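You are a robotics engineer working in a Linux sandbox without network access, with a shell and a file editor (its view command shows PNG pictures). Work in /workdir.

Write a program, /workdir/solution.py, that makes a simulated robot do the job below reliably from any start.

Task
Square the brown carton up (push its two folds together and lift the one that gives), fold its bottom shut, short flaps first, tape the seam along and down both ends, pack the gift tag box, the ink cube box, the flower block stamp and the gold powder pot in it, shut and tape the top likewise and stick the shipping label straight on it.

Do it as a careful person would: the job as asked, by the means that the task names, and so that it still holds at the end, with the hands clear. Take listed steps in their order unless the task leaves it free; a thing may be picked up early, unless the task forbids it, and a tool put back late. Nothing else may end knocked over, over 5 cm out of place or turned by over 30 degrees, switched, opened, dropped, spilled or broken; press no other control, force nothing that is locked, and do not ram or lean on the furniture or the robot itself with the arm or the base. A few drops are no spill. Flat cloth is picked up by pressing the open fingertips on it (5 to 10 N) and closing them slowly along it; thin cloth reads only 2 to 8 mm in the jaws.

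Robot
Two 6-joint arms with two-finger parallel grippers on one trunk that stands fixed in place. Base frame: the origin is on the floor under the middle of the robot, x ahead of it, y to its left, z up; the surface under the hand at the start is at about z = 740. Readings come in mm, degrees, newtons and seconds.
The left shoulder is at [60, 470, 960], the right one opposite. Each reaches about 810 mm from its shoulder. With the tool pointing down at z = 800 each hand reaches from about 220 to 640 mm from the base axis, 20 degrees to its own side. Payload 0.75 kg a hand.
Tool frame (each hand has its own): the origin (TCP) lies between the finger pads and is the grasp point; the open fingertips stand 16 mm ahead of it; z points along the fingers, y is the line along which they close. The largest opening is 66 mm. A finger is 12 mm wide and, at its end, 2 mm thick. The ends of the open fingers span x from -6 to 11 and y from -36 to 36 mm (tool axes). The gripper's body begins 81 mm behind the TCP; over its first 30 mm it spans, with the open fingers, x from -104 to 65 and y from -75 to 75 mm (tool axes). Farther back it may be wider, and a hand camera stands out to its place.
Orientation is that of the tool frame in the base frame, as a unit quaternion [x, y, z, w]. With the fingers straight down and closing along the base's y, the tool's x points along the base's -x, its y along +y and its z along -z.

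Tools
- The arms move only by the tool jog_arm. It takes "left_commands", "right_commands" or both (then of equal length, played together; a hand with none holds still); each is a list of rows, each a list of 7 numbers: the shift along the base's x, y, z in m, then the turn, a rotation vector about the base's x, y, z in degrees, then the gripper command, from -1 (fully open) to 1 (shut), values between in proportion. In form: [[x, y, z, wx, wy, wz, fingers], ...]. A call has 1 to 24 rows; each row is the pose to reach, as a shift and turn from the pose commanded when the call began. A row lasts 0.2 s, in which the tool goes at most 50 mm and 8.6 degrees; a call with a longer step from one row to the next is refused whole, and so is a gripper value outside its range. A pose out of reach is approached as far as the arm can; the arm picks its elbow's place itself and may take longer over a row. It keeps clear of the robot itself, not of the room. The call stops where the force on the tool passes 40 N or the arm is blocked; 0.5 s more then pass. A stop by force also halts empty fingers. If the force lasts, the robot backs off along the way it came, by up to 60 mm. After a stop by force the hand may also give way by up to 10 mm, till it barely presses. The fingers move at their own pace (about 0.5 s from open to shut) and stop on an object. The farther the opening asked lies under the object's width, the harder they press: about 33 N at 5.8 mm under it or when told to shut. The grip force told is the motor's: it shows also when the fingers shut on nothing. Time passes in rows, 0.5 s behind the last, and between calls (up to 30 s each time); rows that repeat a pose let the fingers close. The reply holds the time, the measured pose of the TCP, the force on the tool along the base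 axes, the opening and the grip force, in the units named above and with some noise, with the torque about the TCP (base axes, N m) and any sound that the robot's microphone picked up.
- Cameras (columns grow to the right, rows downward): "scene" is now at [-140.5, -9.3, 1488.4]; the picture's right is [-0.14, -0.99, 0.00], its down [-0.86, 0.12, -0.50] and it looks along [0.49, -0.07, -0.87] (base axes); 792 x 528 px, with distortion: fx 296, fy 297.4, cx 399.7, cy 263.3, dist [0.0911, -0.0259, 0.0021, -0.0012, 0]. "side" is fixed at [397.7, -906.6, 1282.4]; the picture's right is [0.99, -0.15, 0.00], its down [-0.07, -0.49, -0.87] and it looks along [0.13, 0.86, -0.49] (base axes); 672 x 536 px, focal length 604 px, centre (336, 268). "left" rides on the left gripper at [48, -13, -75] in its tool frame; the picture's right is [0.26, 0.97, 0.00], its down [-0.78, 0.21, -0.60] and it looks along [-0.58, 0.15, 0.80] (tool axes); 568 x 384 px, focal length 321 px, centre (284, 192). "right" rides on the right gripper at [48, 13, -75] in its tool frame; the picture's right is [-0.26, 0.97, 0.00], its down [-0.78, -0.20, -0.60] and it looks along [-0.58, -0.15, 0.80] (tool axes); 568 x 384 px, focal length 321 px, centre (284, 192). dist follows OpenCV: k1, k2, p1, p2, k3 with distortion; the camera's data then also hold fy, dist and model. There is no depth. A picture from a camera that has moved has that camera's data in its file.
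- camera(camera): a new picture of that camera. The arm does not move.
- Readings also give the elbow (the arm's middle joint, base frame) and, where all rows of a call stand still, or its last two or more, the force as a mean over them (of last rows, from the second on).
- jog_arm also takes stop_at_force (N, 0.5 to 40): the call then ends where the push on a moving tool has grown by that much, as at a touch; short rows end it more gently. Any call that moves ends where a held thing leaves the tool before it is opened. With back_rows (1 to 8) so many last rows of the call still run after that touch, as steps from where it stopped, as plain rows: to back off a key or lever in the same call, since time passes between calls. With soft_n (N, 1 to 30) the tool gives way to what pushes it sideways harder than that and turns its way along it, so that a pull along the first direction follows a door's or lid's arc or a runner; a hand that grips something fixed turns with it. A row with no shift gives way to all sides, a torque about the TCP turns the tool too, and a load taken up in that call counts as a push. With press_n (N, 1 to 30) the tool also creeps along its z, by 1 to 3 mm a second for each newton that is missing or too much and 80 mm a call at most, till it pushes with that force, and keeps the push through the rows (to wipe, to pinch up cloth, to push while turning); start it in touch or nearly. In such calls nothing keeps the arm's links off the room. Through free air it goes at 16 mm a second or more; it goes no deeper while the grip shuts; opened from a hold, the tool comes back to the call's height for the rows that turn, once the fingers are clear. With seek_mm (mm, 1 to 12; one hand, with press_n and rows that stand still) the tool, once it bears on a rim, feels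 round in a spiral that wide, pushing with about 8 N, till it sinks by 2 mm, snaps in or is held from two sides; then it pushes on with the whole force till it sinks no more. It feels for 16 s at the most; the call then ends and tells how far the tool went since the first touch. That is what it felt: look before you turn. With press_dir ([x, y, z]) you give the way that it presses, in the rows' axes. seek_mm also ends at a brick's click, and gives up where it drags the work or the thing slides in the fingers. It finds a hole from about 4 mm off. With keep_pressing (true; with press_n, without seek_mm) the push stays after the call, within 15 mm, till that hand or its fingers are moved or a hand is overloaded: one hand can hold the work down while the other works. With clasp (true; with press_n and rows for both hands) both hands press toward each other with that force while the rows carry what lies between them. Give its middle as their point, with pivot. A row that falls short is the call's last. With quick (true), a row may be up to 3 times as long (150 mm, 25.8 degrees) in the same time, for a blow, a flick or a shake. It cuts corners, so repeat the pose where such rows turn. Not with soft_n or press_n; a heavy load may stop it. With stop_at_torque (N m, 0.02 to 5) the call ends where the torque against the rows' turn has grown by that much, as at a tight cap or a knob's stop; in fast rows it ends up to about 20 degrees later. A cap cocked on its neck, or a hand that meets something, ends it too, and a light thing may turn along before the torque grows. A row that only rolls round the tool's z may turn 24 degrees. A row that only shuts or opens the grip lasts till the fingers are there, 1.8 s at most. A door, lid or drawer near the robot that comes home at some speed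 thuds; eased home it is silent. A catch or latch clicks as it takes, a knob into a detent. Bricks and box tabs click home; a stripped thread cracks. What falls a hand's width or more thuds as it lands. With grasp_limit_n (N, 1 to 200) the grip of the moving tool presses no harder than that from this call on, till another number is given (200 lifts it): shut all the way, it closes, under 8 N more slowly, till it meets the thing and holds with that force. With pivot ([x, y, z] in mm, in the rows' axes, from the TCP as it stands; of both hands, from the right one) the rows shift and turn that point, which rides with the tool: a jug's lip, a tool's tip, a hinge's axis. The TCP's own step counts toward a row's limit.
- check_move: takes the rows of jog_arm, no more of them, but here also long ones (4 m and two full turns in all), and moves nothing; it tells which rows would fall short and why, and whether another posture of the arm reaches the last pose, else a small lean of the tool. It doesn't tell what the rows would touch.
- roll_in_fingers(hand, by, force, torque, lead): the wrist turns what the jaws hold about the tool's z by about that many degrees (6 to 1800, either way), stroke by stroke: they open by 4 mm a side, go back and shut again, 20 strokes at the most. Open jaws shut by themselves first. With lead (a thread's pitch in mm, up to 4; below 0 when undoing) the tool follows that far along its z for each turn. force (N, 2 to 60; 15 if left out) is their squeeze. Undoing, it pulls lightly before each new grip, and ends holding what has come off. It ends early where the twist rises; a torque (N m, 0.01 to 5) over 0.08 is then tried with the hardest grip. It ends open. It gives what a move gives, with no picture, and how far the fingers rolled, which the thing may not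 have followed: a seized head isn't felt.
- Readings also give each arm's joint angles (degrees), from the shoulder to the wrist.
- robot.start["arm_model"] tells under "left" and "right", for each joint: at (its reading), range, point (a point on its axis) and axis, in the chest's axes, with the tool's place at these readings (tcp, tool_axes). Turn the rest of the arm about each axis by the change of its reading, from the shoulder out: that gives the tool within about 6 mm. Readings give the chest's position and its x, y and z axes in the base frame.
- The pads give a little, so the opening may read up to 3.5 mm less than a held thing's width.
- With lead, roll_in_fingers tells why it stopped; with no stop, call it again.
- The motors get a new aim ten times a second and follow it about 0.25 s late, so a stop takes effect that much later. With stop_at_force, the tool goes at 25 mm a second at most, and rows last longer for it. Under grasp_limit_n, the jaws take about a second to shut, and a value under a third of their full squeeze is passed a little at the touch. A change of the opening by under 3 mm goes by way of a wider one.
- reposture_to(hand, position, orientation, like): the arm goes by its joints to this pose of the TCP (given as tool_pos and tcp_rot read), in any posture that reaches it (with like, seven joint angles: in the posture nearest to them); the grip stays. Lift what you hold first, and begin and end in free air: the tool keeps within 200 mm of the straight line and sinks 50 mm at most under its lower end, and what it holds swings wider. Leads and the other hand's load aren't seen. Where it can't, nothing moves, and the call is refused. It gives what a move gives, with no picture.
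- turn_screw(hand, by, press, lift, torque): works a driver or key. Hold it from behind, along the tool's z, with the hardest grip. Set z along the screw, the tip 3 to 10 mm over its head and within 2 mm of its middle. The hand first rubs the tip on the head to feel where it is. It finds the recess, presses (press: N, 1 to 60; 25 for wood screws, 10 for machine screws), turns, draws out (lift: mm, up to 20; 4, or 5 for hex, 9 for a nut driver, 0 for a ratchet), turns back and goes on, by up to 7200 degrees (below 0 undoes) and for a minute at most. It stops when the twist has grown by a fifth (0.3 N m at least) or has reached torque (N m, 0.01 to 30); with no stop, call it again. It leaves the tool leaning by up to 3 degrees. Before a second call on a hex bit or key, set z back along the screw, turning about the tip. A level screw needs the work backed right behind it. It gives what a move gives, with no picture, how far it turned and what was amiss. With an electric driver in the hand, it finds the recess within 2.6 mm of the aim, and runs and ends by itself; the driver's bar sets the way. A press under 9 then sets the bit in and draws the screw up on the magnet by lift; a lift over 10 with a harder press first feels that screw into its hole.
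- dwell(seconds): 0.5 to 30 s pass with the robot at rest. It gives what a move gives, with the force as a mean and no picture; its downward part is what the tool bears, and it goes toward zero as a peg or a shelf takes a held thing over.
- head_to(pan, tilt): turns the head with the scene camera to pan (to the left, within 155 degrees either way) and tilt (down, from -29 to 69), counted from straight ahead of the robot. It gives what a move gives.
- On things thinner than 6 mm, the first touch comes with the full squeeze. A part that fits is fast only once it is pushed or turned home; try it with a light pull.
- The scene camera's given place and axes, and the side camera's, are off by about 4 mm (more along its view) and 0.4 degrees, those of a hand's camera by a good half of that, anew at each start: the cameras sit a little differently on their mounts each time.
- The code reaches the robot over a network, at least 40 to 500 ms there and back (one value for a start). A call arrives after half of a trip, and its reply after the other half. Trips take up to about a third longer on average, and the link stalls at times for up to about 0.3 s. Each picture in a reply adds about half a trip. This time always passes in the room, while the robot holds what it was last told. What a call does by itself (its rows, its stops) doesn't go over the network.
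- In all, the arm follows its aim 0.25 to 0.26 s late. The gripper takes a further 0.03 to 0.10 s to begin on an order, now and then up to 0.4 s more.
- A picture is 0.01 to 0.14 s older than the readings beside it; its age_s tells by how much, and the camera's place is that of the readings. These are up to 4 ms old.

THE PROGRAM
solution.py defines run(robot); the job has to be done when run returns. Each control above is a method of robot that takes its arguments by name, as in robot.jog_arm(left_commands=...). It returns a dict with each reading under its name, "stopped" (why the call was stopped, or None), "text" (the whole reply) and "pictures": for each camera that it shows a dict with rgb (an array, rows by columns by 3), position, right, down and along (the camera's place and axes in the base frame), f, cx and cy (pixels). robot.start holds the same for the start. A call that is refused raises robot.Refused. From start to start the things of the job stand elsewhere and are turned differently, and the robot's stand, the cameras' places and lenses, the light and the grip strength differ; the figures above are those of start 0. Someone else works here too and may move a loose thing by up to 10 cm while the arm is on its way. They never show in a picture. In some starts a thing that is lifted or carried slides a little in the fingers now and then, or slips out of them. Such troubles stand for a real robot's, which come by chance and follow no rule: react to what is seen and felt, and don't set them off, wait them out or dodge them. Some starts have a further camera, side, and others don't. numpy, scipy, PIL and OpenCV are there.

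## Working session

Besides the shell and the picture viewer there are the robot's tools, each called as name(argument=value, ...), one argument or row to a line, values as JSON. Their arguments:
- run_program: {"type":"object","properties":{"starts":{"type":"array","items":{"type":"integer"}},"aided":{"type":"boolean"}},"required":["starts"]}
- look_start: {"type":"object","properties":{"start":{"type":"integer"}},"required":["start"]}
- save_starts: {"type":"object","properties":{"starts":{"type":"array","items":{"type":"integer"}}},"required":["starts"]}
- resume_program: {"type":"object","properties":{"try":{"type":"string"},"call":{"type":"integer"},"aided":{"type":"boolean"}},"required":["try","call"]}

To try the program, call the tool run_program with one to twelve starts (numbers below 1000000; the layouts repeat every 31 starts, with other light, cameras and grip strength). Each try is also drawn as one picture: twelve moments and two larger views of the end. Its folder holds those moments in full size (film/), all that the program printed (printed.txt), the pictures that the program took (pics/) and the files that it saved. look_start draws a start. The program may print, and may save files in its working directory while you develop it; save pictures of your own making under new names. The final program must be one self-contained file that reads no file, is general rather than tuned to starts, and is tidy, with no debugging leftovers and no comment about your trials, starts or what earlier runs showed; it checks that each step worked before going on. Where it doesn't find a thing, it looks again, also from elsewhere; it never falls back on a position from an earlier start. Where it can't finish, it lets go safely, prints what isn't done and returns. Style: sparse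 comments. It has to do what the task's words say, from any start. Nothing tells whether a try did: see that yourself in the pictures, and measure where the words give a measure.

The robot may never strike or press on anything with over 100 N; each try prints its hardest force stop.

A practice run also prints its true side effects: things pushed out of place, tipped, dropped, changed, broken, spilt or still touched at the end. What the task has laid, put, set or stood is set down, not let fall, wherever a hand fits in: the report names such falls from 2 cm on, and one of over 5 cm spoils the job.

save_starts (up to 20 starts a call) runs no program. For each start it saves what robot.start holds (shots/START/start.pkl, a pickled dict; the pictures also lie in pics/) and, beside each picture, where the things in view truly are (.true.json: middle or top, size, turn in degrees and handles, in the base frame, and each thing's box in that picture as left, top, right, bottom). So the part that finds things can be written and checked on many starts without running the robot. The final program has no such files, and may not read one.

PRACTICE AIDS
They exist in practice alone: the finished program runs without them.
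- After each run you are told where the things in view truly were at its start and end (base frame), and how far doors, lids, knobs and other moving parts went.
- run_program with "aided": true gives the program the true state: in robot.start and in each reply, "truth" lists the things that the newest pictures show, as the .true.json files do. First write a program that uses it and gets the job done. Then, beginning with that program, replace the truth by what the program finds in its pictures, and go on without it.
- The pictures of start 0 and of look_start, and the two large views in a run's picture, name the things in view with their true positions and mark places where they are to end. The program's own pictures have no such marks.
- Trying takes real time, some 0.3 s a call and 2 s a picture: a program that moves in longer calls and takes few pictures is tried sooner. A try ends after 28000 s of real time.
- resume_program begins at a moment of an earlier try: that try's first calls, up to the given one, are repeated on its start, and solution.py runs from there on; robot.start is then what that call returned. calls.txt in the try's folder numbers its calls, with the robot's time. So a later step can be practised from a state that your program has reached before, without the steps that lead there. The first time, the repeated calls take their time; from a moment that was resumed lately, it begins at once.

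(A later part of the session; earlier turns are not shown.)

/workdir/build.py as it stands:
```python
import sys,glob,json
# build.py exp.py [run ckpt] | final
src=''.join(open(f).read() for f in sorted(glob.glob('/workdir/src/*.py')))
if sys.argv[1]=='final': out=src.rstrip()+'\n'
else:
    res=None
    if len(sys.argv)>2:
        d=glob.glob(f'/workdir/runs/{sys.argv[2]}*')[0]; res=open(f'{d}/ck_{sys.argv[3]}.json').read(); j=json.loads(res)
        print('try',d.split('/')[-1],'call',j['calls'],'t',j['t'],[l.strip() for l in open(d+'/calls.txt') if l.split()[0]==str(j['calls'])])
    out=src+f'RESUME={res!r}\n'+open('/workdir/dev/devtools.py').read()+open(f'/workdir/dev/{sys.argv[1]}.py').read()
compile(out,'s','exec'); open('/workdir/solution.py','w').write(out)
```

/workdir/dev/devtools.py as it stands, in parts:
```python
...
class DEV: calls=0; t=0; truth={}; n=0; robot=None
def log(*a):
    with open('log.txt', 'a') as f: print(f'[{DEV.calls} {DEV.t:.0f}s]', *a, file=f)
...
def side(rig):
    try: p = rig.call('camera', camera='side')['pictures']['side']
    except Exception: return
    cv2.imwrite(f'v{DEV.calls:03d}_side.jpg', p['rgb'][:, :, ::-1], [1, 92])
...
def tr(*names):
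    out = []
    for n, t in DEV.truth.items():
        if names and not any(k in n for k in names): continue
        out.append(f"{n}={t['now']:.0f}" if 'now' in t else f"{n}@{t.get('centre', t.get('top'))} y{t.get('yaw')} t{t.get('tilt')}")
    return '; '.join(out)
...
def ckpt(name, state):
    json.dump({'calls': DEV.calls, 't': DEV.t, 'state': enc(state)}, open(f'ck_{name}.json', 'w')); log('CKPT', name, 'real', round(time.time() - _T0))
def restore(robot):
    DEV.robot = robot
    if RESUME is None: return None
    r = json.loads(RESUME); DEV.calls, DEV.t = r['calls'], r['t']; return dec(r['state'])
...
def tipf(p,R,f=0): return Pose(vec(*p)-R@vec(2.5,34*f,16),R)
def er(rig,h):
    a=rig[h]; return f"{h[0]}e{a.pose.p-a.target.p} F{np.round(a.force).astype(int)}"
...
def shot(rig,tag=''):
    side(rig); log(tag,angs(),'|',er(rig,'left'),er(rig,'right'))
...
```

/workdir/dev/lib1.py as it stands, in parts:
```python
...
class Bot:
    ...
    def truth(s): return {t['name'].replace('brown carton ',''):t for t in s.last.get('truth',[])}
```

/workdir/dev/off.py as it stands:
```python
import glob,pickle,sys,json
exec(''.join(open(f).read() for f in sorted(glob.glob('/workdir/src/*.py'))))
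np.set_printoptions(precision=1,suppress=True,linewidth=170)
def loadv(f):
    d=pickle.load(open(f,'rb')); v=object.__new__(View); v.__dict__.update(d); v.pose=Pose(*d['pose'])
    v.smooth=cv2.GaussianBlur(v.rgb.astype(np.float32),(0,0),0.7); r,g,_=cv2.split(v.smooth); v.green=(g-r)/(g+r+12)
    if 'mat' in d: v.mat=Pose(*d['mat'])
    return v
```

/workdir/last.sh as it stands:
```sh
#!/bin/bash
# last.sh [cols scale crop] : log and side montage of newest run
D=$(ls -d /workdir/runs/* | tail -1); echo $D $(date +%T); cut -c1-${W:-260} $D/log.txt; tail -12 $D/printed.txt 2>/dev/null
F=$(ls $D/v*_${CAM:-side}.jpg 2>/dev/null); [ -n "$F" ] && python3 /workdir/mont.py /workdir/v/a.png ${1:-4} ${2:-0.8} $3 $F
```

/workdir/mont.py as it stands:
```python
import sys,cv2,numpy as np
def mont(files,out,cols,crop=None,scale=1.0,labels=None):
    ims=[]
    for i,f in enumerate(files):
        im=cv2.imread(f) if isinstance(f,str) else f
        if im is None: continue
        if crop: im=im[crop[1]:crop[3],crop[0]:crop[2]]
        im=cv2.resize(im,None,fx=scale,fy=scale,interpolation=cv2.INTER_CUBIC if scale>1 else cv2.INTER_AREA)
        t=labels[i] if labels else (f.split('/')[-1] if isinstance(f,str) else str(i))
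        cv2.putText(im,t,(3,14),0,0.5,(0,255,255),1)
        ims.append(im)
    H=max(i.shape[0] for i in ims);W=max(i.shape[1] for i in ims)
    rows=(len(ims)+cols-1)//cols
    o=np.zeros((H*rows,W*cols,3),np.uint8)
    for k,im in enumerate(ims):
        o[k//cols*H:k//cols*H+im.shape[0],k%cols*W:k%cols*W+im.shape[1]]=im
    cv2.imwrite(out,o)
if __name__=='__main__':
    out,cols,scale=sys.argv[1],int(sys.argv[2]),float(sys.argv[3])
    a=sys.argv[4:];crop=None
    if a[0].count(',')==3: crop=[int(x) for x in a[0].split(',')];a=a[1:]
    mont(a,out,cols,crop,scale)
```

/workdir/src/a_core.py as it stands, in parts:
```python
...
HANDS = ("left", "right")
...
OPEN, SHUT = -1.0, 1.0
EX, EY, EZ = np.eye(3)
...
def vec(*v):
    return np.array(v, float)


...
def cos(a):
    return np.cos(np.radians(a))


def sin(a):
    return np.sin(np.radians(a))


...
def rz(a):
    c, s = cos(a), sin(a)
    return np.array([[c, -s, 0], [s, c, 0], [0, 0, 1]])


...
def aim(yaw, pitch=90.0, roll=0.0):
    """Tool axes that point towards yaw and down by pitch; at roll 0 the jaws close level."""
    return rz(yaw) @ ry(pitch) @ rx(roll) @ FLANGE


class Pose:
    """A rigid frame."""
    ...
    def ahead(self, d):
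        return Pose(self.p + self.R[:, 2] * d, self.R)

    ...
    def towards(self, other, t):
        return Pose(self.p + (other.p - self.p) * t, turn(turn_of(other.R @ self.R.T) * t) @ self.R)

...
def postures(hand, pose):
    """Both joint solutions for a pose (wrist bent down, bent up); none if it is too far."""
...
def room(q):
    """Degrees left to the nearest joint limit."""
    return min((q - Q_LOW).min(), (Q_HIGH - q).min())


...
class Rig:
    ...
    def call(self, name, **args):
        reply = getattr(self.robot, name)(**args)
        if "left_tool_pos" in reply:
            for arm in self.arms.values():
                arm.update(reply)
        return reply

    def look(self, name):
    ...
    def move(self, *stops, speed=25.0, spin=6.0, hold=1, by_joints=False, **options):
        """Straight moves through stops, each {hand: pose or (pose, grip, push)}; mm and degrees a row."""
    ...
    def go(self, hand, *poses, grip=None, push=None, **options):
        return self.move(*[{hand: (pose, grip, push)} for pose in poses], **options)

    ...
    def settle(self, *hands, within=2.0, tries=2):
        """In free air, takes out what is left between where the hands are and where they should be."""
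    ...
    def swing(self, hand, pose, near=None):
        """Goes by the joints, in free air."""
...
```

resume_program(
  try="025_start1",
  call=40,
  aided=true,
)

```text
start 1: the program ran to its end; ended at 85 s after 19 calls; force stops 2, the hardest at 40 N; side effects: none; picture: runs/026_start1/film.png
truly, at the start (base frame, mm): brown carton middle [486.0, 75.0, 742.0], turned -84.0 degrees; gift tag box middle [414.0, 386.0, 763.0], turned 177.0 degrees; brown carton inside top [446.0, 71.0, 818.0], turned -84.0 degrees; ink cube box middle [417.0, 456.0, 761.0], turned 177.0 degrees; flower block stamp middle [410.0, 312.0, 761.0], turned 177.0 degrees; gold powder pot middle [407.0, 240.0, 768.0], turned 177.0 degrees; shipping label middle [450.0, -440.0, 815.0], turned -112.0 degrees; brown carton back bottom flap middle [417.0, -82.0, 751.0], turned to 0.0 degrees (shut 90.0, open 0.0); brown carton right bottom flap middle [424.0, -112.0, 744.0], turned to -0.0 degrees (shut 90.0, open 0.0); brown carton front bottom flap middle [402.0, 67.0, 742.0], turned to 0.0 degrees (shut 90.0, open 0.0); brown carton left bottom flap middle [403.0, 97.0, 748.0], turned to 0.0 degrees (shut 90.0, open 0.0); brown carton back wall middle [500.0, -74.0, 751.0], turned to 178.0 degrees (shut 90.0, open 0.0); brown carton right wall middle [503.0, -104.0, 744.0], turned to 2.0 degrees (shut 90.0, open 0.0); brown carton left wall middle [483.0, 105.0, 748.0], turned to 2.0 degrees (shut 90.0, open 0.0); brown carton back top flap middle [584.0, -66.0, 751.0], turned to 0.0 degrees (shut 90.0, open 0.0); order board middle [412.0, 348.0, 744.0], turned 177.0 degrees
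truly, at the end (base frame, mm): gift tag box middle [414.0, 386.0, 763.0], turned 177.0 degrees; brown carton inside top [460.0, 11.0, 834.0], turned -86.0 degrees; ink cube box middle [417.0, 456.0, 761.0], turned 177.0 degrees; flower block stamp middle [410.0, 312.0, 761.0], turned 177.0 degrees; gold powder pot middle [407.0, 243.0, 768.0], turned 177.0 degrees; shipping label middle [450.0, -440.0, 815.0], turned -112.0 degrees; teal tape gun middle [480.0, -277.0, 769.0], turned -6.0 degrees; brown carton left wall middle [498.0, 32.0, 760.0], turned to 2.0 degrees (shut 90.0, open 0.0); brown carton left bottom flap middle [418.0, 27.0, 760.0], turned to 0.0 degrees (shut 90.0, open 0.0); brown carton right wall middle [513.0, -175.0, 788.0], turned to 2.0 degrees (shut 90.0, open 0.0); brown carton left top flap middle [577.0, 38.0, 760.0], turned to -0.0 degrees (shut 90.0, open 0.0); brown carton right bottom flap middle [433.0, -181.0, 788.0], turned to -0.0 degrees (shut 90.0, open 0.0); brown carton right top flap middle [593.0, -169.0, 788.0], turned to 0.1 degrees (shut 90.0, open 0.0); brown carton back wall middle [511.0, -145.0, 790.0], turned to 178.0 degrees (shut 90.0, open 0.0); brown carton front bottom flap middle [416.0, -4.0, 758.0], turned to 0.1 degrees (shut 90.0, open 0.0); brown carton front top flap middle [583.0, 8.0, 758.0], turned to 0.2 degrees (shut 90.0, open 0.0)
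truly, parts that move: brown carton back bottom flap turns from 90 (shut) to 0 (open) degrees: 0 at the start, 0 to 0 on the way, 0 at the end; brown carton right bottom flap turns from 90 (shut) to 0 (open) degrees: -0 at the start, -0 to -0 on the way, -0 at the end; brown carton front bottom flap turns from 90 (shut) to 0 (open) degrees: 0 at the start, 0 to 0.1 on the way, 0.1 at the end; brown carton left bottom flap turns from 90 (shut) to 0 (open) degrees: 0 at the start, 0 to 0 on the way, 0 at the end; brown carton back wall turns from 90 (shut) to 0 (open) degrees: 178 at the start, 177.9 to 178 on the way, 178 at the end; brown carton right wall turns from 90 (shut) to 0 (open) degrees: 2 at the start, 2 to 2.1 on the way, 2 at the end; brown carton left wall turns from 90 (shut) to 0 (open) degrees: 2 at the start, 2 to 2.1 on the way, 2 at the end; brown carton back top flap turns from 90 (shut) to 0 (open) degrees: 0 at the start, 0 to 0 on the way, 0 at the end
```

```bash
cd /workdir; ./last.sh 5 0.7 40,60,560,460
```

```text
/workdir/runs/026_start1 18:10:05
[42 66s] 18 th2 B[0 -0 0 0] T[0 0 ? ?]  | le[-3.9 -3.8  1.9] F[ 8 10 -2] re[ 0.5 -2.6 -4.4] F[  2 -18  -5]
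[44 68s] 23 th2 B[0 -0 0 0] T[0 0 ? ?]  | le[-3.9 -3.5  2. ] F[ 4 17 -5] re[ 0.4 -2.3 -3.3] F[  6 -19  -4]
[46 70s] 27 th2 B[0 -0 0 0] T[0 0 ? ?]  | le[-3.7 -2.9  2.2] F[ 5 19 -6] re[ 1.8 -1.7 -0.4] F[  4 -24  -1]
[48 72s] 31 th2 B[0 -0 0 0] T[0 0 ? ?]  | le[-3.5 -3.   2.5] F[-3 27 -5] re[ 2.2 -1.8  0.1] F[  6 -26  -1]
[50 74s]  th2 B[0 -0 0 0] T[0 0 ? ?]  | le[2.7 9.6 2.9] F[-10  21   7] re[ 5.5 -9.5 -1.5] F[  3 -10  -2]
[51 76s]   text: stops so far: 1, the hardest at 40 N
[51 76s]   text: stopped in row 4 (left hand): the force on the tool passed its limit at 40 N (the readings are from after the stop); the commanded pose is now the measured one
[52 76s]  th2 B[0 -0 0 ?] T[0 0 ? ?] [498, 49, 776] y-84 t19 | le[ 0.1 -0.5  0.5] F[-2  0  3] re[-0.2 -0.1  0.1] F[3 1 2]
[53 78s]   text: stops so far: 2, the hardest at 40 N
[53 78s]   text: stopped in row 5 (left hand): the force on the tool passed its limit at 40 N (the readings are from after the stop); the commanded pose is now the measured one
[54 78s]  th2 B[0 -0 0 0] T[-0 0 ? ?]  | le[-0.5 -0.1  0.1] F[-4  2  4] re[-0.  -0.3  0.6] F[6 3 1]
[55 82s]   text: stops so far: 2, the hardest at 40 N
[56 82s]  th2 B[0 -0 0 0] T[-0 0 ? ?]  | le[-0.2 -2.8  3. ] F[ 9 -7 -3] re[-1.2  7.4  6.7] F[8 7 7]
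[57 84s]   text: stops so far: 2, the hardest at 40 N
[58 84s]  th2 B[0 -0 0 ?] T[-0 0 0 ?]  | le[ 1.8 -0.9  0.5] F[ 0  0 -5] re[ 0.1 -2.4 -4.1] F[ 1  0 -5]
[59 84s] left wall=2; right wall=2; back wall=178
[59 84s] CKPT free real 56
```

View /workdir/v/a.png

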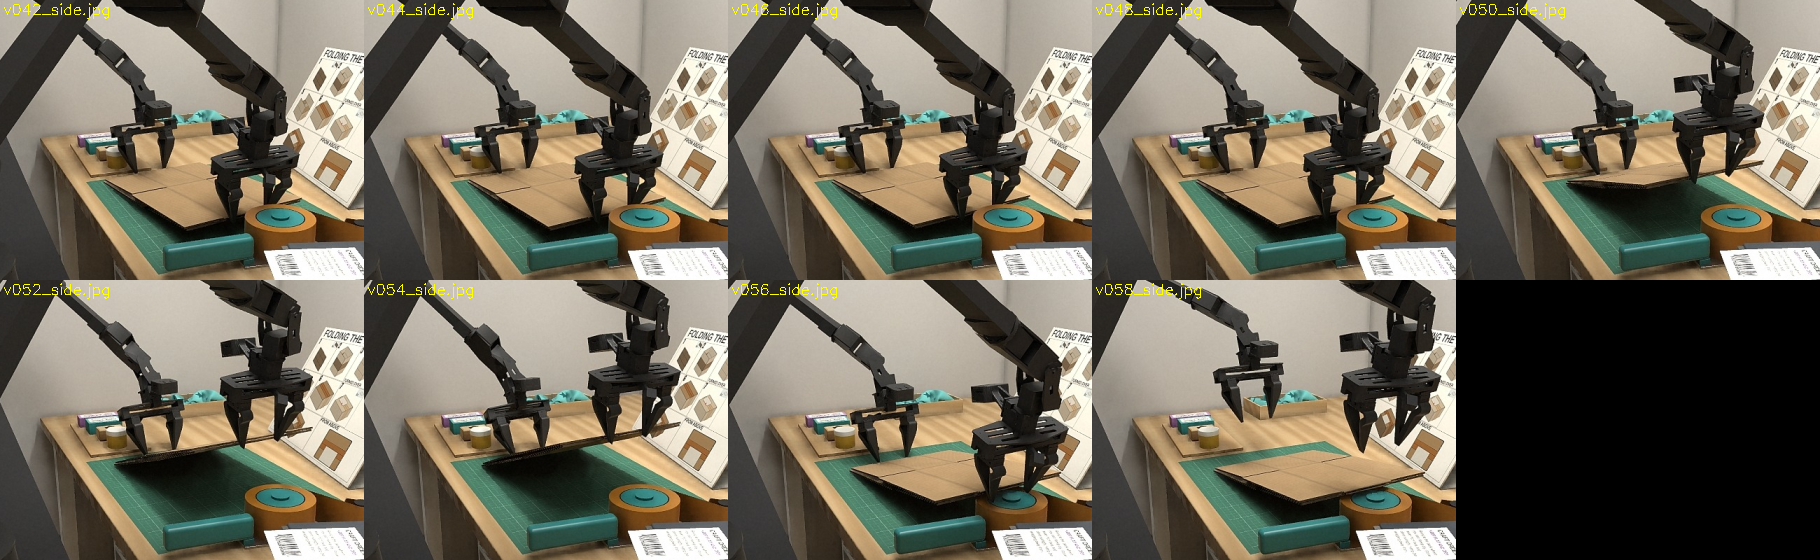

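```bash
cd /workdir; cat > dev/f6.py <<'E'
def run(robot):
    S=restore(robot); rig=S['rig']; F=S['F']
    pin=lambda y,z: F@tipf((28,y,z),aim(85,50,90))
    def cr(a,push,pitch=75,low=0,s=0,y=-25):
        return F@tipf((105+s+150*cos(a)-push,y,3+150*sin(a)-low),aim(180,pitch,90),-1)
    rig.swing('left',pin(-140,60)); rig.swing('right',cr(0,-14)+EZ*90)
    rig.move({'left':(pin(-140,7.5),SHUT),'right':cr(0,-14)},speed=15); rig.settle(*HANDS,within=1); shot(rig)
    rig.go('left',pin(-132,7.5),speed=4); shot(rig); rig.look('left')
    rig.go('left',pin(-112,7.5),speed=4); shot(rig); rig.look('left')
    rig.go('left',pin(-112,4),push=-EZ*10,speed=4); shot(rig); rig.look('left'); log(tr('bottom'))
    F=F+F.R[:,1]*3
    rig.go('right',cr(0,4),speed=4); shot(rig)
    for a in (10,20,30,45):
        rig.go('right',cr(a,4),speed=8); shot(rig,a)
        if DEV.truth['left wall']['now']<4: return
    ckpt('pin',S)
    rig.go('right',cr(25,2),cr(14,-4),cr(14,-20),cr(14,-20)+EZ*80,speed=12); shot(rig)
    rig.go('left',pin(-125,10),pin(-160,60)); shot(rig); rig.look('scene'); log(tr('brown','wall'))
    ckpt('free',S)
E
python3 build.py f6 022 cal
```

```text
try 022_start1 call 33 t 52.1 ['33 52.7 s camera']
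```

resume_program(
  try="022_start1",
  call=33,
  aided=true,
)

```text
start 1: the program ran to its end; ended at 74 s after 19 calls; force stops 0; side effects: wc carton front bottom is still touched; picture: runs/027_start1/film.png
truly, at the start (base frame, mm): brown carton middle [486.0, 75.0, 742.0], turned -84.0 degrees; gift tag box middle [414.0, 386.0, 763.0], turned 177.0 degrees; brown carton inside top [446.0, 71.0, 818.0], turned -84.0 degrees; ink cube box middle [417.0, 456.0, 761.0], turned 177.0 degrees; flower block stamp middle [410.0, 312.0, 761.0], turned 177.0 degrees; gold powder pot middle [407.0, 240.0, 768.0], turned 177.0 degrees; shipping label middle [450.0, -440.0, 815.0], turned -112.0 degrees; brown carton back bottom flap middle [417.0, -82.0, 751.0], turned to 0.0 degrees (shut 90.0, open 0.0); brown carton right bottom flap middle [424.0, -112.0, 744.0], turned to -0.0 degrees (shut 90.0, open 0.0); brown carton front bottom flap middle [402.0, 67.0, 742.0], turned to 0.0 degrees (shut 90.0, open 0.0); brown carton left bottom flap middle [403.0, 97.0, 748.0], turned to 0.0 degrees (shut 90.0, open 0.0); brown carton back wall middle [500.0, -74.0, 751.0], turned to 178.0 degrees (shut 90.0, open 0.0); brown carton right wall middle [503.0, -104.0, 744.0], turned to 2.0 degrees (shut 90.0, open 0.0); brown carton left wall middle [483.0, 105.0, 748.0], turned to 2.0 degrees (shut 90.0, open 0.0); brown carton back top flap middle [584.0, -66.0, 751.0], turned to 0.0 degrees (shut 90.0, open 0.0); order board middle [412.0, 348.0, 744.0], turned 177.0 degrees
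truly, at the end (base frame, mm): brown carton middle [491.0, 76.0, 742.0], turned -85.0 degrees; gift tag box middle [414.0, 386.0, 763.0], turned 177.0 degrees; brown carton inside top [452.0, 73.0, 819.0], turned -85.0 degrees; ink cube box middle [417.0, 456.0, 761.0], turned 177.0 degrees; flower block stamp middle [410.0, 312.0, 761.0], turned 177.0 degrees; gold powder pot middle [407.0, 240.0, 768.0], turned 177.0 degrees; shipping label middle [450.0, -440.0, 815.0], turned -112.0 degrees; brown carton front bottom flap middle [408.0, 69.0, 742.0], turned to -0.1 degrees (shut 90.0, open 0.0); brown carton right wall middle [506.0, -104.0, 744.0], turned to 2.0 degrees (shut 90.0, open 0.0); brown carton left bottom flap middle [409.0, 99.0, 748.0], turned to 0.0 degrees (shut 90.0, open 0.0); brown carton back wall middle [503.0, -74.0, 751.0], turned to 178.0 degrees (shut 90.0, open 0.0); brown carton right bottom flap middle [426.0, -110.0, 744.0], turned to -0.0 degrees (shut 90.0, open 0.0); brown carton back bottom flap middle [420.0, -80.0, 751.0], turned to 0.0 degrees (shut 90.0, open 0.0); brown carton back top flap middle [587.0, -67.0, 751.0], turned to 0.0 degrees (shut 90.0, open 0.0); teal tape gun middle [474.0, -285.0, 769.0], turned -17.0 degrees; brown carton left wall middle [489.0, 106.0, 748.0], turned to 2.0 degrees (shut 90.0, open 0.0)
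truly, parts that move: brown carton back bottom flap turns from 90 (shut) to 0 (open) degrees: 0 at the start, 0 to 0 on the way, 0 at the end; brown carton right bottom flap turns from 90 (shut) to 0 (open) degrees: -0 at the start, -0 to -0 on the way, -0 at the end; brown carton front bottom flap turns from 90 (shut) to 0 (open) degrees: 0 at the start, -0.1 to 0 on the way, -0.1 at the end; brown carton left bottom flap turns from 90 (shut) to 0 (open) degrees: 0 at the start, 0 to 0 on the way, 0 at the end; brown carton back wall turns from 90 (shut) to 0 (open) degrees: 178 at the start, 178 to 178 on the way, 178 at the end; brown carton right wall turns from 90 (shut) to 0 (open) degrees: 2 at the start, 2 to 2 on the way, 2 at the end; brown carton left wall turns from 90 (shut) to 0 (open) degrees: 2 at the start, 2 to 2 on the way, 2 at the end; brown carton back top flap turns from 90 (shut) to 0 (open) degrees: 0 at the start, 0 to 0 on the way, 0 at the end
```

```bash
cd /workdir; ./last.sh 4 0.7 40,60,560,460; D=$(ls -d runs/* | tail -1); python3 mont.py v/b.png 3 0.9 $D/v*left.jpg
```

```text
/workdir/runs/027_start1 18:14:17
[39 62s]  th2 B[0 -0 0 0] T[? ? 0 0]  | le[-0.2  0.2 -0.1] F[ 1 -4 -5] re[ 0.4 -0.3 -0.6] F[2 2 4]
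[41 64s]  th2 B[0 -0 0 0] T[? ? 0 0]  | le[1.2 0.7 1.3] F[-3  7  3] re[ 0.2 -0.5 -1. ] F[2 2 4]
[44 66s]  th2 B[0 -0 0 0] T[? ? ? 0] [490, 75, 742] y-86 t0 | le[0.6 0.8 1.9] F[-6  6  3] re[-0.  -0.5 -1.2] F[1 2 4]
[47 69s]  th2 B[0 -0 -0 0] T[? ? ? 0] [491, 75, 742] y-86 t0 | le[0.2 1.5 0.7] F[-4  6 12] re[-0.1 -0.7 -1.5] F[0 1 4]
[48 69s] front bottom flap=-0; left bottom flap=0; right bottom flap=-0; back bottom flap=0
[50 72s]  th2 B[0 -0 -0 0] T[? ? ? 0] [491, 75, 742] y-86 t0 | le[0.4 1.3 0.7] F[-5  6 12] re[ 2.7 -3.8 -0.3] F[-10  -7   3]
[52 74s] 10 th2 B[0 -0 -0 0] T[? ? ? 0] [491, 76, 742] y-85 t0 | le[0.9 1.  0.6] F[-3  6 12] re[ 2.1 -3.3 -0.9] F[ 0  0 -5]
```

View /workdir/v/a.png

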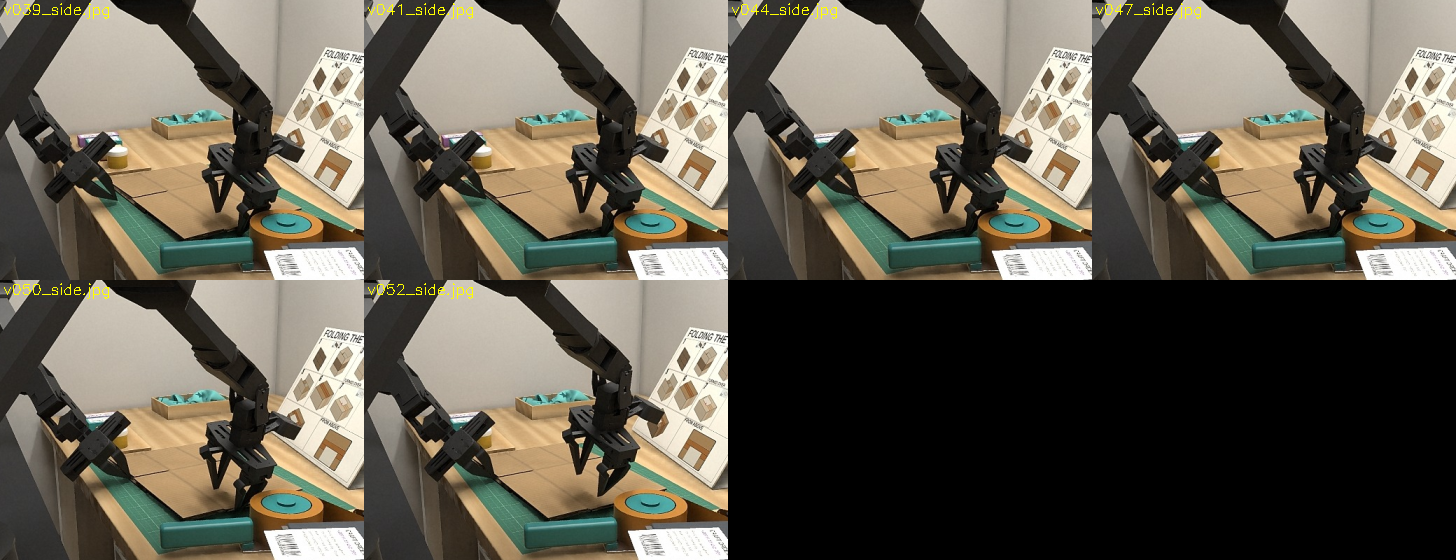

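View /workdir/v/b.png

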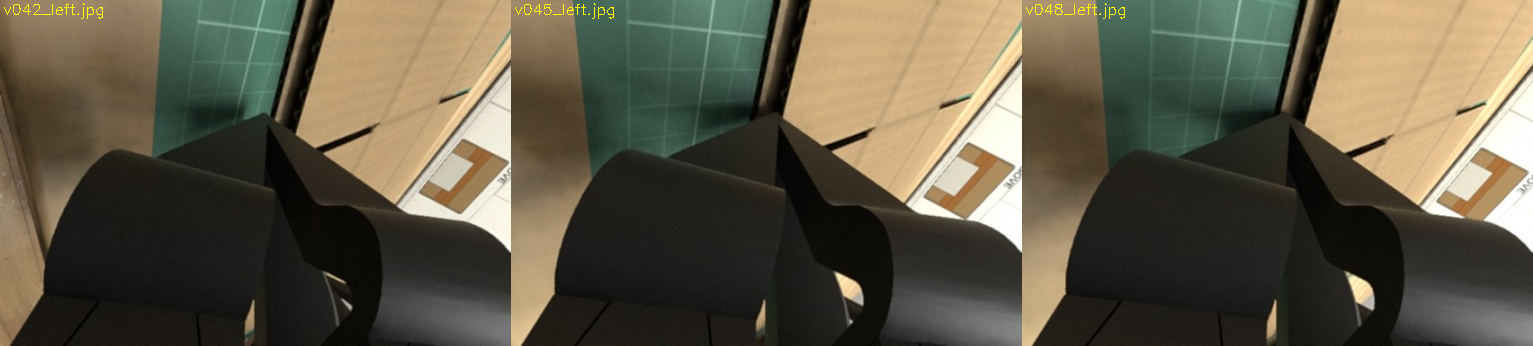

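```bash
cd /workdir; cat > dev/f6.py <<'E'
def run(robot):
    S=restore(robot); rig=S['rig']; F=S['F']
    pin=lambda y,z: F@tipf((28,y,z),aim(85,50,90))
    def cr(a,push,pitch=75,low=0,s=0,y=-85):
        return F@tipf((105+s+147*cos(a)-push,y,3+150*sin(a)-low),aim(180,pitch,90),-1)
    rig.swing('left',pin(-140,60)); rig.swing('right',cr(0,-14)+EZ*90)
    rig.move({'left':(pin(-140,7.5),SHUT),'right':cr(0,-14)},speed=15); rig.settle(*HANDS,within=1)
    rig.go('left',pin(-112,7.5),speed=6)
    rig.go('left',pin(-112,4),push=-EZ*12,speed=4); shot(rig)
    u=-F.R[:,0]*6
    rig.go('right',cr(0,0),push=u,speed=4); shot(rig)
    for a in (10,20,30,45):
        rig.go('right',cr(a,0),push=u,speed=8); shot(rig,a)
        if DEV.truth['left wall']['now']<4: return
    ckpt('pin',S)
    rig.go('right',cr(25,2),cr(14,-4),cr(14,-20),cr(14,-20)+EZ*80,speed=12); shot(rig)
    rig.go('left',pin(-125,10),pin(-160,60)); shot(rig); rig.look('scene'); log(tr('brown','wall'))
    ckpt('free',S)
E
python3 build.py f6 022 cal
```

```text
try 022_start1 call 33 t 52.1 ['33 52.7 s camera']
```

resume_program(
  try="022_start1",
  call=33,
  aided=true,
)

```text
start 1: the program ran to its end; ended at 84 s after 23 calls; force stops 0; side effects: none; picture: runs/028_start1/film.png
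truly, at the start (base frame, mm): brown carton middle [486.0, 75.0, 742.0], turned -84.0 degrees; gift tag box middle [414.0, 386.0, 763.0], turned 177.0 degrees; brown carton inside top [446.0, 71.0, 818.0], turned -84.0 degrees; ink cube box middle [417.0, 456.0, 761.0], turned 177.0 degrees; flower block stamp middle [410.0, 312.0, 761.0], turned 177.0 degrees; gold powder pot middle [407.0, 240.0, 768.0], turned 177.0 degrees; shipping label middle [450.0, -440.0, 815.0], turned -112.0 degrees; brown carton back bottom flap middle [417.0, -82.0, 751.0], turned to 0.0 degrees (shut 90.0, open 0.0); brown carton right bottom flap middle [424.0, -112.0, 744.0], turned to -0.0 degrees (shut 90.0, open 0.0); brown carton front bottom flap middle [402.0, 67.0, 742.0], turned to 0.0 degrees (shut 90.0, open 0.0); brown carton left bottom flap middle [403.0, 97.0, 748.0], turned to 0.0 degrees (shut 90.0, open 0.0); brown carton back wall middle [500.0, -74.0, 751.0], turned to 178.0 degrees (shut 90.0, open 0.0); brown carton right wall middle [503.0, -104.0, 744.0], turned to 2.0 degrees (shut 90.0, open 0.0); brown carton left wall middle [483.0, 105.0, 748.0], turned to 2.0 degrees (shut 90.0, open 0.0); brown carton back top flap middle [584.0, -66.0, 751.0], turned to 0.0 degrees (shut 90.0, open 0.0); order board middle [412.0, 348.0, 744.0], turned 177.0 degrees
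truly, at the end (base frame, mm): brown carton middle [487.0, 77.0, 742.0], turned -85.0 degrees; gift tag box middle [414.0, 386.0, 763.0], turned 177.0 degrees; brown carton inside top [447.0, 74.0, 819.0], turned -85.0 degrees; ink cube box middle [417.0, 456.0, 761.0], turned 177.0 degrees; flower block stamp middle [410.0, 312.0, 761.0], turned 177.0 degrees; gold powder pot middle [407.0, 240.0, 768.0], turned 177.0 degrees; shipping label middle [450.0, -440.0, 815.0], turned -112.0 degrees; brown carton front bottom flap middle [403.0, 70.0, 742.0], turned to -0.1 degrees (shut 90.0, open 0.0); brown carton left bottom flap middle [404.0, 103.0, 764.0], turned to 0.0 degrees (shut 90.0, open 0.0); brown carton right bottom flap middle [423.0, -107.0, 761.0], turned to 1.2 degrees (shut 90.0, open 0.0); brown carton back bottom flap middle [416.0, -75.0, 783.0], turned to -0.4 degrees (shut 90.0, open 0.0); brown carton right wall middle [502.0, -100.0, 760.0], turned to 14.1 degrees (shut 90.0, open 0.0); brown carton back wall middle [500.0, -68.0, 782.0], turned to 165.9 degrees (shut 90.0, open 0.0); teal tape gun middle [478.0, -268.0, 769.0], turned -7.0 degrees; brown carton left wall middle [484.0, 110.0, 764.0], turned to 14.1 degrees (shut 90.0, open 0.0); brown carton right top flap middle [582.0, -93.0, 760.0], turned to -0.0 degrees (shut 90.0, open 0.0)
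truly, parts that move: brown carton back bottom flap turns from 90 (shut) to 0 (open) degrees: 0 at the start, -0.4 to 0 on the way, -0.4 at the end; brown carton right bottom flap turns from 90 (shut) to 0 (open) degrees: -0 at the start, -0.1 to 3.1 on the way, 1.2 at the end; brown carton front bottom flap turns from 90 (shut) to 0 (open) degrees: 0 at the start, -0.1 to 1 on the way, -0.1 at the end; brown carton left bottom flap turns from 90 (shut) to 0 (open) degrees: 0 at the start, 0 to 0 on the way, 0 at the end; brown carton back wall turns from 90 (shut) to 0 (open) degrees: 178 at the start, 133 to 178 on the way, 165.9 at the end; brown carton right wall turns from 90 (shut) to 0 (open) degrees: 2 at the start, 2 to 47 on the way, 14.1 at the end; brown carton left wall turns from 90 (shut) to 0 (open) degrees: 2 at the start, 2 to 47 on the way, 14.1 at the end; brown carton back top flap turns from 90 (shut) to 0 (open) degrees: 0 at the start, 0 to 0 on the way, 0 at the end
```

```bash
cd /workdir; ./last.sh 4 0.7 40,60,560,460
```

```text
/workdir/runs/028_start1 18:16:16
[41 65s]  th2 B[0 -0 -0 0] T[? ? 0 0]  | le[-0.4  0.9  0.4] F[-5  9 16] re[-0.9 -0.9 -1.6] F[-3 -1  1]
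[43 67s]  th2 B[0 -0 -0 0] T[? ? 0 0]  | le[-0.2  0.9  0.3] F[-5  8 16] re[1.7 0.7 1.1] F[ -8 -11   3]
[45 69s] 10 th12 B[0 1 -0 -0] T[? -0 ? 0]  | le[0.5 1.  0.5] F[-5  8 16] re[2.5 1.3 1.2] F[ 5 -2 -7]
[47 72s] 20 th21 B[0 1 -0 -0] T[? -0 ? 0]  | le[0.6 0.9 0.5] F[-5  7 16] re[ 1.7  0.7 -1.6] F[ 2 -4 -6]
[49 74s] 30 th32 B[0 2 0 -0] T[? -0 ? ?] [489, 76, 742] y-85 t1 | le[0.7 0.9 0.5] F[-5  7 16] re[0.8 2.9 0.6] F[ 2 -3 -6]
[51 76s] 45 th47 B[0 3 1 -0] T[? -0 ? 0] [489, 76, 743] y-85 t1 | le[0.7 0.9 0.5] F[-4  8 17] re[-1.3  2.9 -0.2] F[ 0 -3 -6]
[51 76s] CKPT pin real 33
[53 81s]  th15 B[0 1 -0 -0] T[? -0 0 ?]  | le[0.8 0.7 0.5] F[-6  6 16] re[ 1.3 -1.7 -0.2] F[ 0  0 -5]
[55 83s]  th14 B[0 1 -0 -0] T[? -0 ? 0]  | le[0.7 2.9 1.3] F[ 2 -7 -4] re[ 2.1 -1.3  0.9] F[ 2  1 -4]
[56 83s] right wall=14; back wall=166; left wall=14
[56 83s] CKPT free real 44
```

View /workdir/v/a.png

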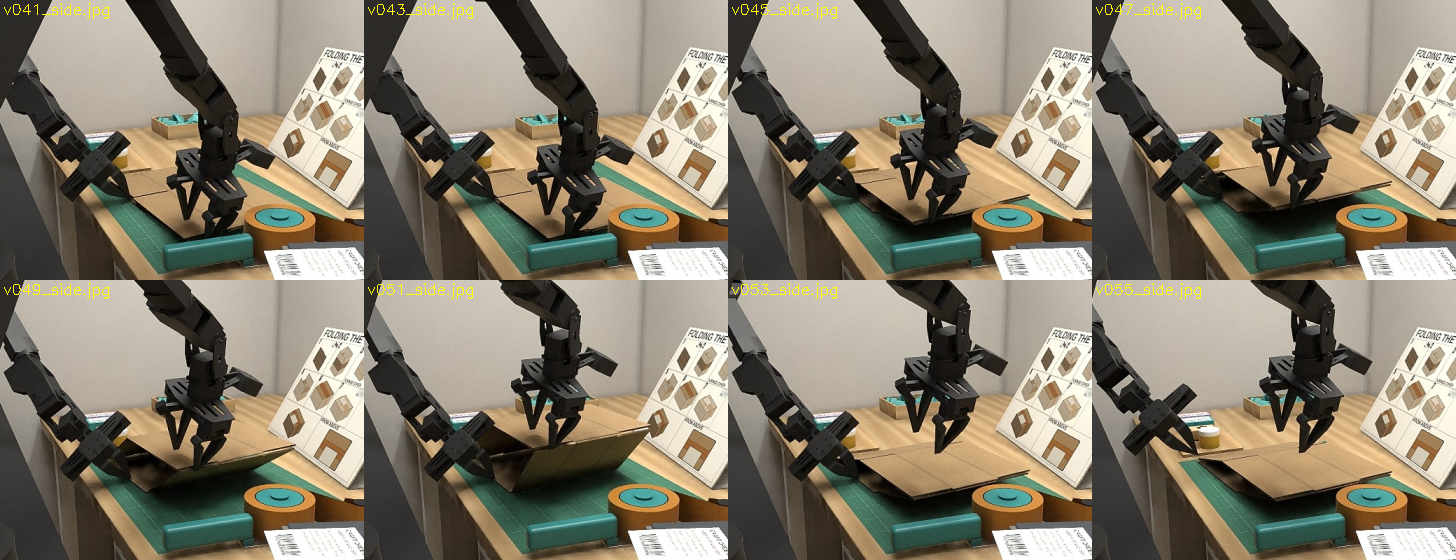

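```bash
cd /workdir; cat > dev/f7.py <<'E'
def run(robot):
    S=restore(robot); rig=S['rig']; F=Pose((487,77,740),rz(-85))
    pin=lambda y,z: F@tipf((55,y,z),aim(80,42,90))
    def cr(a,push=0,pitch=75,low=0,y=-15):
        return F@tipf((105+150*cos(a)-push+3*sin(a),y,-2+150*sin(a)-low),aim(180,pitch,90),-1)
    rig.move({'left':pin(-135,12),'right':cr(14,-12)+EZ*30},{'left':pin(-102,11),'right':cr(14,-12)},speed=15)
    rig.go('left',pin(-102,5),push=-EZ*12,speed=4); shot(rig)
    u=-F.R[:,0]
    rig.go('right',cr(14),push=u*6,speed=4)
    rig.go('right',cr(30),cr(45,0,72),push=u*5,speed=12); shot(rig)
    rig.go('right',cr(60,0,68,4),cr(75,0,64,10),cr(90,0,60,18),push=u*4,speed=12); shot(rig)
    rig.go('right',cr(90,0,60,34),push=u*3-EZ*10,speed=5); shot(rig)
    ckpt('sq',S)
    h=vec(-105,-42,80)
    at=lambda a,r,yaw,d=3: F@tipf(h+vec(r*sin(a)-d*cos(a),-r*cos(a)-d*sin(a),0),aim(yaw,15,0))
    rig.go('left',pin(-102,20),pin(-170,70)); shot(rig)
    rig.swing('left',at(-60,110,45)+EZ*20); rig.go('left',at(-25,58,45),speed=20); shot(rig)
    ckpt('ready',S)
    for a,y in ((15,45),(45,50),(70,60),(90,68),(105,75)):
        rig.go('left',at(a,58,y),speed=10); shot(rig,a)
    ckpt('in',S)
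    rig.go('left',at(105,58,75).ahead(-90),speed=15); shot(rig)
    rig.call('dwell',seconds=5); shot(rig)
E
python3 build.py f7 028 free
```

```text
try 028_start1 call 56 t 83.2 ['56 83.8 s camera']
```

resume_program(
  try="028_start1",
  call=56,
  aided=true,
)

```text
start 1: the program crashed; ended at 101 s after 12 calls; force stops 0; side effects: wc carton right is still touched; wc carton back is still touched; picture: runs/029_start1/film.png
truly, at the start (base frame, mm): brown carton middle [486.0, 75.0, 742.0], turned -84.0 degrees; gift tag box middle [414.0, 386.0, 763.0], turned 177.0 degrees; brown carton inside top [446.0, 71.0, 818.0], turned -84.0 degrees; ink cube box middle [417.0, 456.0, 761.0], turned 177.0 degrees; flower block stamp middle [410.0, 312.0, 761.0], turned 177.0 degrees; gold powder pot middle [407.0, 240.0, 768.0], turned 177.0 degrees; shipping label middle [450.0, -440.0, 815.0], turned -112.0 degrees; brown carton back bottom flap middle [417.0, -82.0, 751.0], turned to 0.0 degrees (shut 90.0, open 0.0); brown carton right bottom flap middle [424.0, -112.0, 744.0], turned to -0.0 degrees (shut 90.0, open 0.0); brown carton front bottom flap middle [402.0, 67.0, 742.0], turned to 0.0 degrees (shut 90.0, open 0.0); brown carton left bottom flap middle [403.0, 97.0, 748.0], turned to 0.0 degrees (shut 90.0, open 0.0); brown carton back wall middle [500.0, -74.0, 751.0], turned to 178.0 degrees (shut 90.0, open 0.0); brown carton right wall middle [503.0, -104.0, 744.0], turned to 2.0 degrees (shut 90.0, open 0.0); brown carton left wall middle [483.0, 105.0, 748.0], turned to 2.0 degrees (shut 90.0, open 0.0); brown carton back top flap middle [584.0, -66.0, 751.0], turned to 0.0 degrees (shut 90.0, open 0.0); order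 board middle [412.0, 348.0, 744.0], turned 177.0 degrees
truly, at the end (base frame, mm): brown carton middle [488.0, 81.0, 742.0], turned -83.0 degrees; gift tag box middle [414.0, 386.0, 763.0], turned 177.0 degrees; ink cube box middle [417.0, 456.0, 761.0], turned 177.0 degrees; flower block stamp middle [410.0, 312.0, 761.0], turned 177.0 degrees; gold powder pot middle [407.0, 240.0, 768.0], turned 177.0 degrees; shipping label middle [450.0, -440.0, 815.0], turned -112.0 degrees; brown carton right wall middle [500.0, -22.0, 819.0], turned to 92.2 degrees (shut 90.0, open 0.0); brown carton back wall middle [487.0, 87.0, 895.0], turned to 87.8 degrees (shut 90.0, open 0.0); brown carton right bottom flap middle [421.0, -33.0, 818.0], turned to -1.3 degrees (shut 90.0, open 0.0); brown carton back bottom flap middle [404.0, 77.0, 895.0], turned to 0.9 degrees (shut 90.0, open 0.0); brown carton right top flap middle [579.0, -13.0, 818.0], turned to -0.0 degrees (shut 90.0, open 0.0); brown carton back top flap middle [570.0, 96.0, 895.0], turned to 0.0 degrees (shut 90.0, open 0.0); brown carton front bottom flap middle [405.0, 71.0, 742.0], turned to 0.1 degrees (shut 90.0, open 0.0); brown carton left bottom flap middle [396.0, 180.0, 818.0], turned to 0.0 degrees (shut 90.0, open 0.0); brown carton front top flap middle [571.0, 90.0, 742.0], turned to 0.0 degrees (shut 90.0, open 0.0); brown carton left wall middle [475.0, 190.0, 819.0], turned to 92.2 degrees (shut 90.0, open 0.0)
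truly, parts that move: brown carton back bottom flap turns from 90 (shut) to 0 (open) degrees: 0 at the start, -0.4 to 0.9 on the way, 0.9 at the end; brown carton right bottom flap turns from 90 (shut) to 0 (open) degrees: -0 at the start, -1.4 to 3.1 on the way, -1.3 at the end; brown carton front bottom flap turns from 90 (shut) to 0 (open) degrees: 0 at the start, -0.1 to 1 on the way, 0.1 at the end; brown carton left bottom flap turns from 90 (shut) to 0 (open) degrees: 0 at the start, 0 to 0 on the way, 0 at the end; brown carton back wall turns from 90 (shut) to 0 (open) degrees: 178 at the start, 87.8 to 178 on the way, 87.8 at the end; brown carton right wall turns from 90 (shut) to 0 (open) degrees: 2 at the start, 2 to 92.3 on the way, 92.2 at the end; brown carton left wall turns from 90 (shut) to 0 (open) degrees: 2 at the start, 2 to 92.2 on the way, 92.2 at the end; brown carton back top flap turns from 90 (shut) to 0 (open) degrees: 0 at the start, 0 to 0 on the way, 0 at the end
Traceback (most recent call last):
  File "solution.py", line 787, in run
    rig.swing('left',at(-60,110,45)+EZ*20); rig.go('left',at(-25,58,45),speed=20); shot(rig)
    ~~~~~~~~~^^^^^^^^^^^^^^^^^^^^^^^^^^^^^
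  File "solution.py", line 394, in swing
    q = self.solve(hand, pose, near)
  File "solution.py", line 336, in solve
    raise Failed(f"the {hand} arm does not reach {np.round(pose.p)}")
<run_path>.Failed: the left arm does not reach [364. 279. 847.]
```

```bash
cd /workdir; ./last.sh 5 0.7 0,20,520,440
```

```text
/workdir/runs/029_start1 18:18:49
[59 88s]  th14 B[0 1 -0 -0] T[? -0 ? 0]  | le[ 1.9 -0.5 -0.4] F[-4  5 14] re[ 0.2 -3.3 -1.2] F[1 1 4]
[62 93s]  th47 B[0 1 1 0] T[? -0 ? 0] [487, 79, 742] y-84 t1 | le[ 2.4 -0.4 -0.3] F[-2  4 14] re[-0.5  3.9  2. ] F[ 6  0 -5]
[64 96s]  th? B[0 -1 -0 1] T[? -0 0 0] [488, 81, 742] y-83 t0 | le[ 2.6 -0.5 -0.3] F[-2  2 13] re[-0.4  2.8  3.7] F[-11 -12   1]
[66 98s]  th? B[0 -1 0 1] T[? -0 0 0] [488, 81, 742] y-83 t0 | le[ 2.8 -0.5 -0.4] F[-2  2 14] re[-1.8  4.8  8.2] F[ 2  0 17]
[66 98s] CKPT sq real 63
[68 101s]  th? B[0 -1 0 1] T[? -0 0 0] [488, 81, 742] y-83 t0 | le[0.  1.6 3.4] F[ 2 -8 -5] re[-1.9  4.8  8.3] F[ 2 -1 17]
  File "<frozen runpy>", line 203, in _run_module_as_main
  File "<frozen runpy>", line 88, in _run_code
  File "solution.py", line 787, in run
    rig.swing('left',at(-60,110,45)+EZ*20); rig.go('left',at(-25,58,45),speed=20); shot(rig)
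    ~~~~~~~~~^^^^^^^^^^^^^^^^^^^^^^^^^^^^^
  File "solution.py", line 394, in swing
    q = self.solve(hand, pose, near)
  File "solution.py", line 336, in solve
    raise Failed(f"the {hand} arm does not reach {np.round(pose.p)}")
<run_path>.Failed: the left arm does not reach [364. 279. 847.]
```

View /workdir/v/a.png

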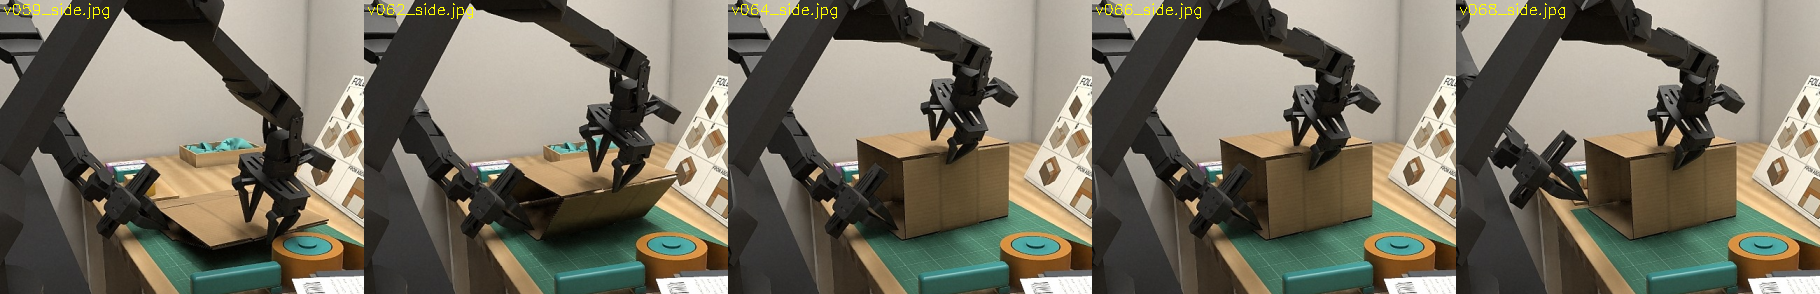

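```bash
cd /workdir; cat > /tmp/c.py <<'E'
exec(open('dev/off.py').read())
def tipf(p,R,f=0): return Pose(vec(*p)-R@vec(2.5,34*f,16),R)
F=Pose((488,81,740),rz(-83))
h=vec(-105,-42,85)
at=lambda a,r,yaw,p,d=3: F@tipf(h+vec(r*sin(a)-d*cos(a),-r*cos(a)-d*sin(a),0),aim(yaw,p,0))
for a,r,y,p in ((-40,100,45,15),(-40,100,25,25),(-25,58,25,25),(15,58,30,22),(45,58,40,18),(70,58,50,15),(90,58,60,15),(105,58,70,15)):
    print(a,y,p,postures('left',at(a,r,y,p)))
E
python3 /tmp/c.py
```

```text
-40 45 15 [array([  39.5,   32.9,  156.3, -178.6,   84.2, -179.8]), array([ 39.5,  32.9, 156.3,   1.4, -84.2,   0.2])]
-40 25 25 [array([  19.8,   21.7,  151.8,  139.7,   60. , -175.4]), array([ 19.8,  21.7, 151.8, -40.3, -60. ,   4.6])]
-25 25 25 [array([  25.7,   23.5,  143.9,  143.5,   54.6, -171.8]), array([ 25.7,  23.5, 143.9, -36.5, -54.6,   8.2])]
15 30 22 [array([  37. ,   26.5,  141.7,  162.2,   56.7, -176.1]), array([ 37. ,  26.5, 141.7, -17.8, -56.7,   3.9])]
45 40 18 [array([  46.3,   30.8,  136.9, -176.4,   59.7,  179.2]), array([ 46.3,  30.8, 136.9,   3.6, -59.7,  -0.8])]
70 50 15 [array([  51.8,   34.5,  130.6, -159.2,   61. ,  174.6]), array([ 51.8,  34.5, 130.6,  20.8, -61. ,  -5.4])]
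90 60 15 [array([  55.1,   36.3,  124.3, -143.2,   59. ,  168.2]), array([ 55.1,  36.3, 124.3,  36.8, -59. , -11.8])]
105 70 15 [array([  57.5,   38.4,  118. , -127.9,   59.1,  160.9]), array([ 57.5,  38.4, 118. ,  52.1, -59.1, -19.1])]
```

```bash
cd /workdir; cat >> dev/devtools.py <<'E'
def best(h,*poses):
    out=[]
    for q0 in postures(h,poses[0]):
        q=q0; m=room(q)
        for a,b in zip(poses,poses[1:]):
            for t in np.linspace(0,1,7)[1:]:
                ps=postures(h,a.towards(b,t))
                if not ps: m=-99; break
                n=min(ps,key=lambda x:np.abs(x-q).sum()); m=min(m,room(n),40-np.abs(n-q).max()); q=n
        out.append((m,q0))
    m,q=max(out,key=lambda o:o[0]); log('best',h,round(m),q); return q
def angs():
    T=DEV.truth; g=lambda n: f"{T[n]['now']:.0f}" if n in T else '?'
    c=T.get('brown carton'); th=[T[n]['now'] for n in ('left wall','right wall') if n in T]+[180-T[n]['now'] for n in ('back wall',) if n in T]
    return f"th{round(th[0]) if th else '?'} B[{' '.join(g(k+' bottom flap') for k in ('left','right','front','back'))}] T[{' '.join(g(k+' top flap') for k in ('left','right','front','back'))}] "+(f"{[int(v) for v in c['centre']]} y{c['yaw']:.0f} t{c['tilt']}" if c else '')
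def shot2(rig,tag=''):
    rig.look('scene'); T=DEV.truth; side(rig); DEV.truth={**T,**DEV.truth}; log(tag,angs(),'|',er(rig,'left'),er(rig,'right'))
E
cat > dev/f8.py <<'E'
def run(robot):
    S=restore(robot); rig=S['rig']; F=Pose((488,81,740),rz(-83))
    pin=lambda y,z: F@tipf((55,y,z),aim(80,42,90))
    h=vec(-105,-42,85)
    at=lambda a,r,yaw,p,d=3: F@tipf(h+vec(r*sin(a)-d*cos(a),-r*cos(a)-d*sin(a),0),aim(yaw,p,0))
    rig.go('left',pin(-102,20),pin(-170,70),pin(-190,120)+vec(0,150,60))
    P=[at(-25,58,25,25),at(15,58,30,22),at(45,58,40,18),at(70,58,50,15),at(90,58,60,15),at(108,58,72,15)]
    up=P[0]+vec(-40,50,120)
    rig.swing('left',up,best('left',up,*P)); rig.go('left',P[0],speed=20); shot2(rig)
    ckpt('ready',S)
    for p in P[1:]:
        rig.go('left',p,speed=10); shot2(rig)
    ckpt('in',S)
    rig.go('left',P[-1].ahead(-90),speed=15); shot2(rig)
    rig.call('dwell',seconds=5); shot2(rig)
E
python3 build.py f8 029 sq
```

```text
try 029_start1 call 66 t 98.2 ['66 98.5 s camera']
```

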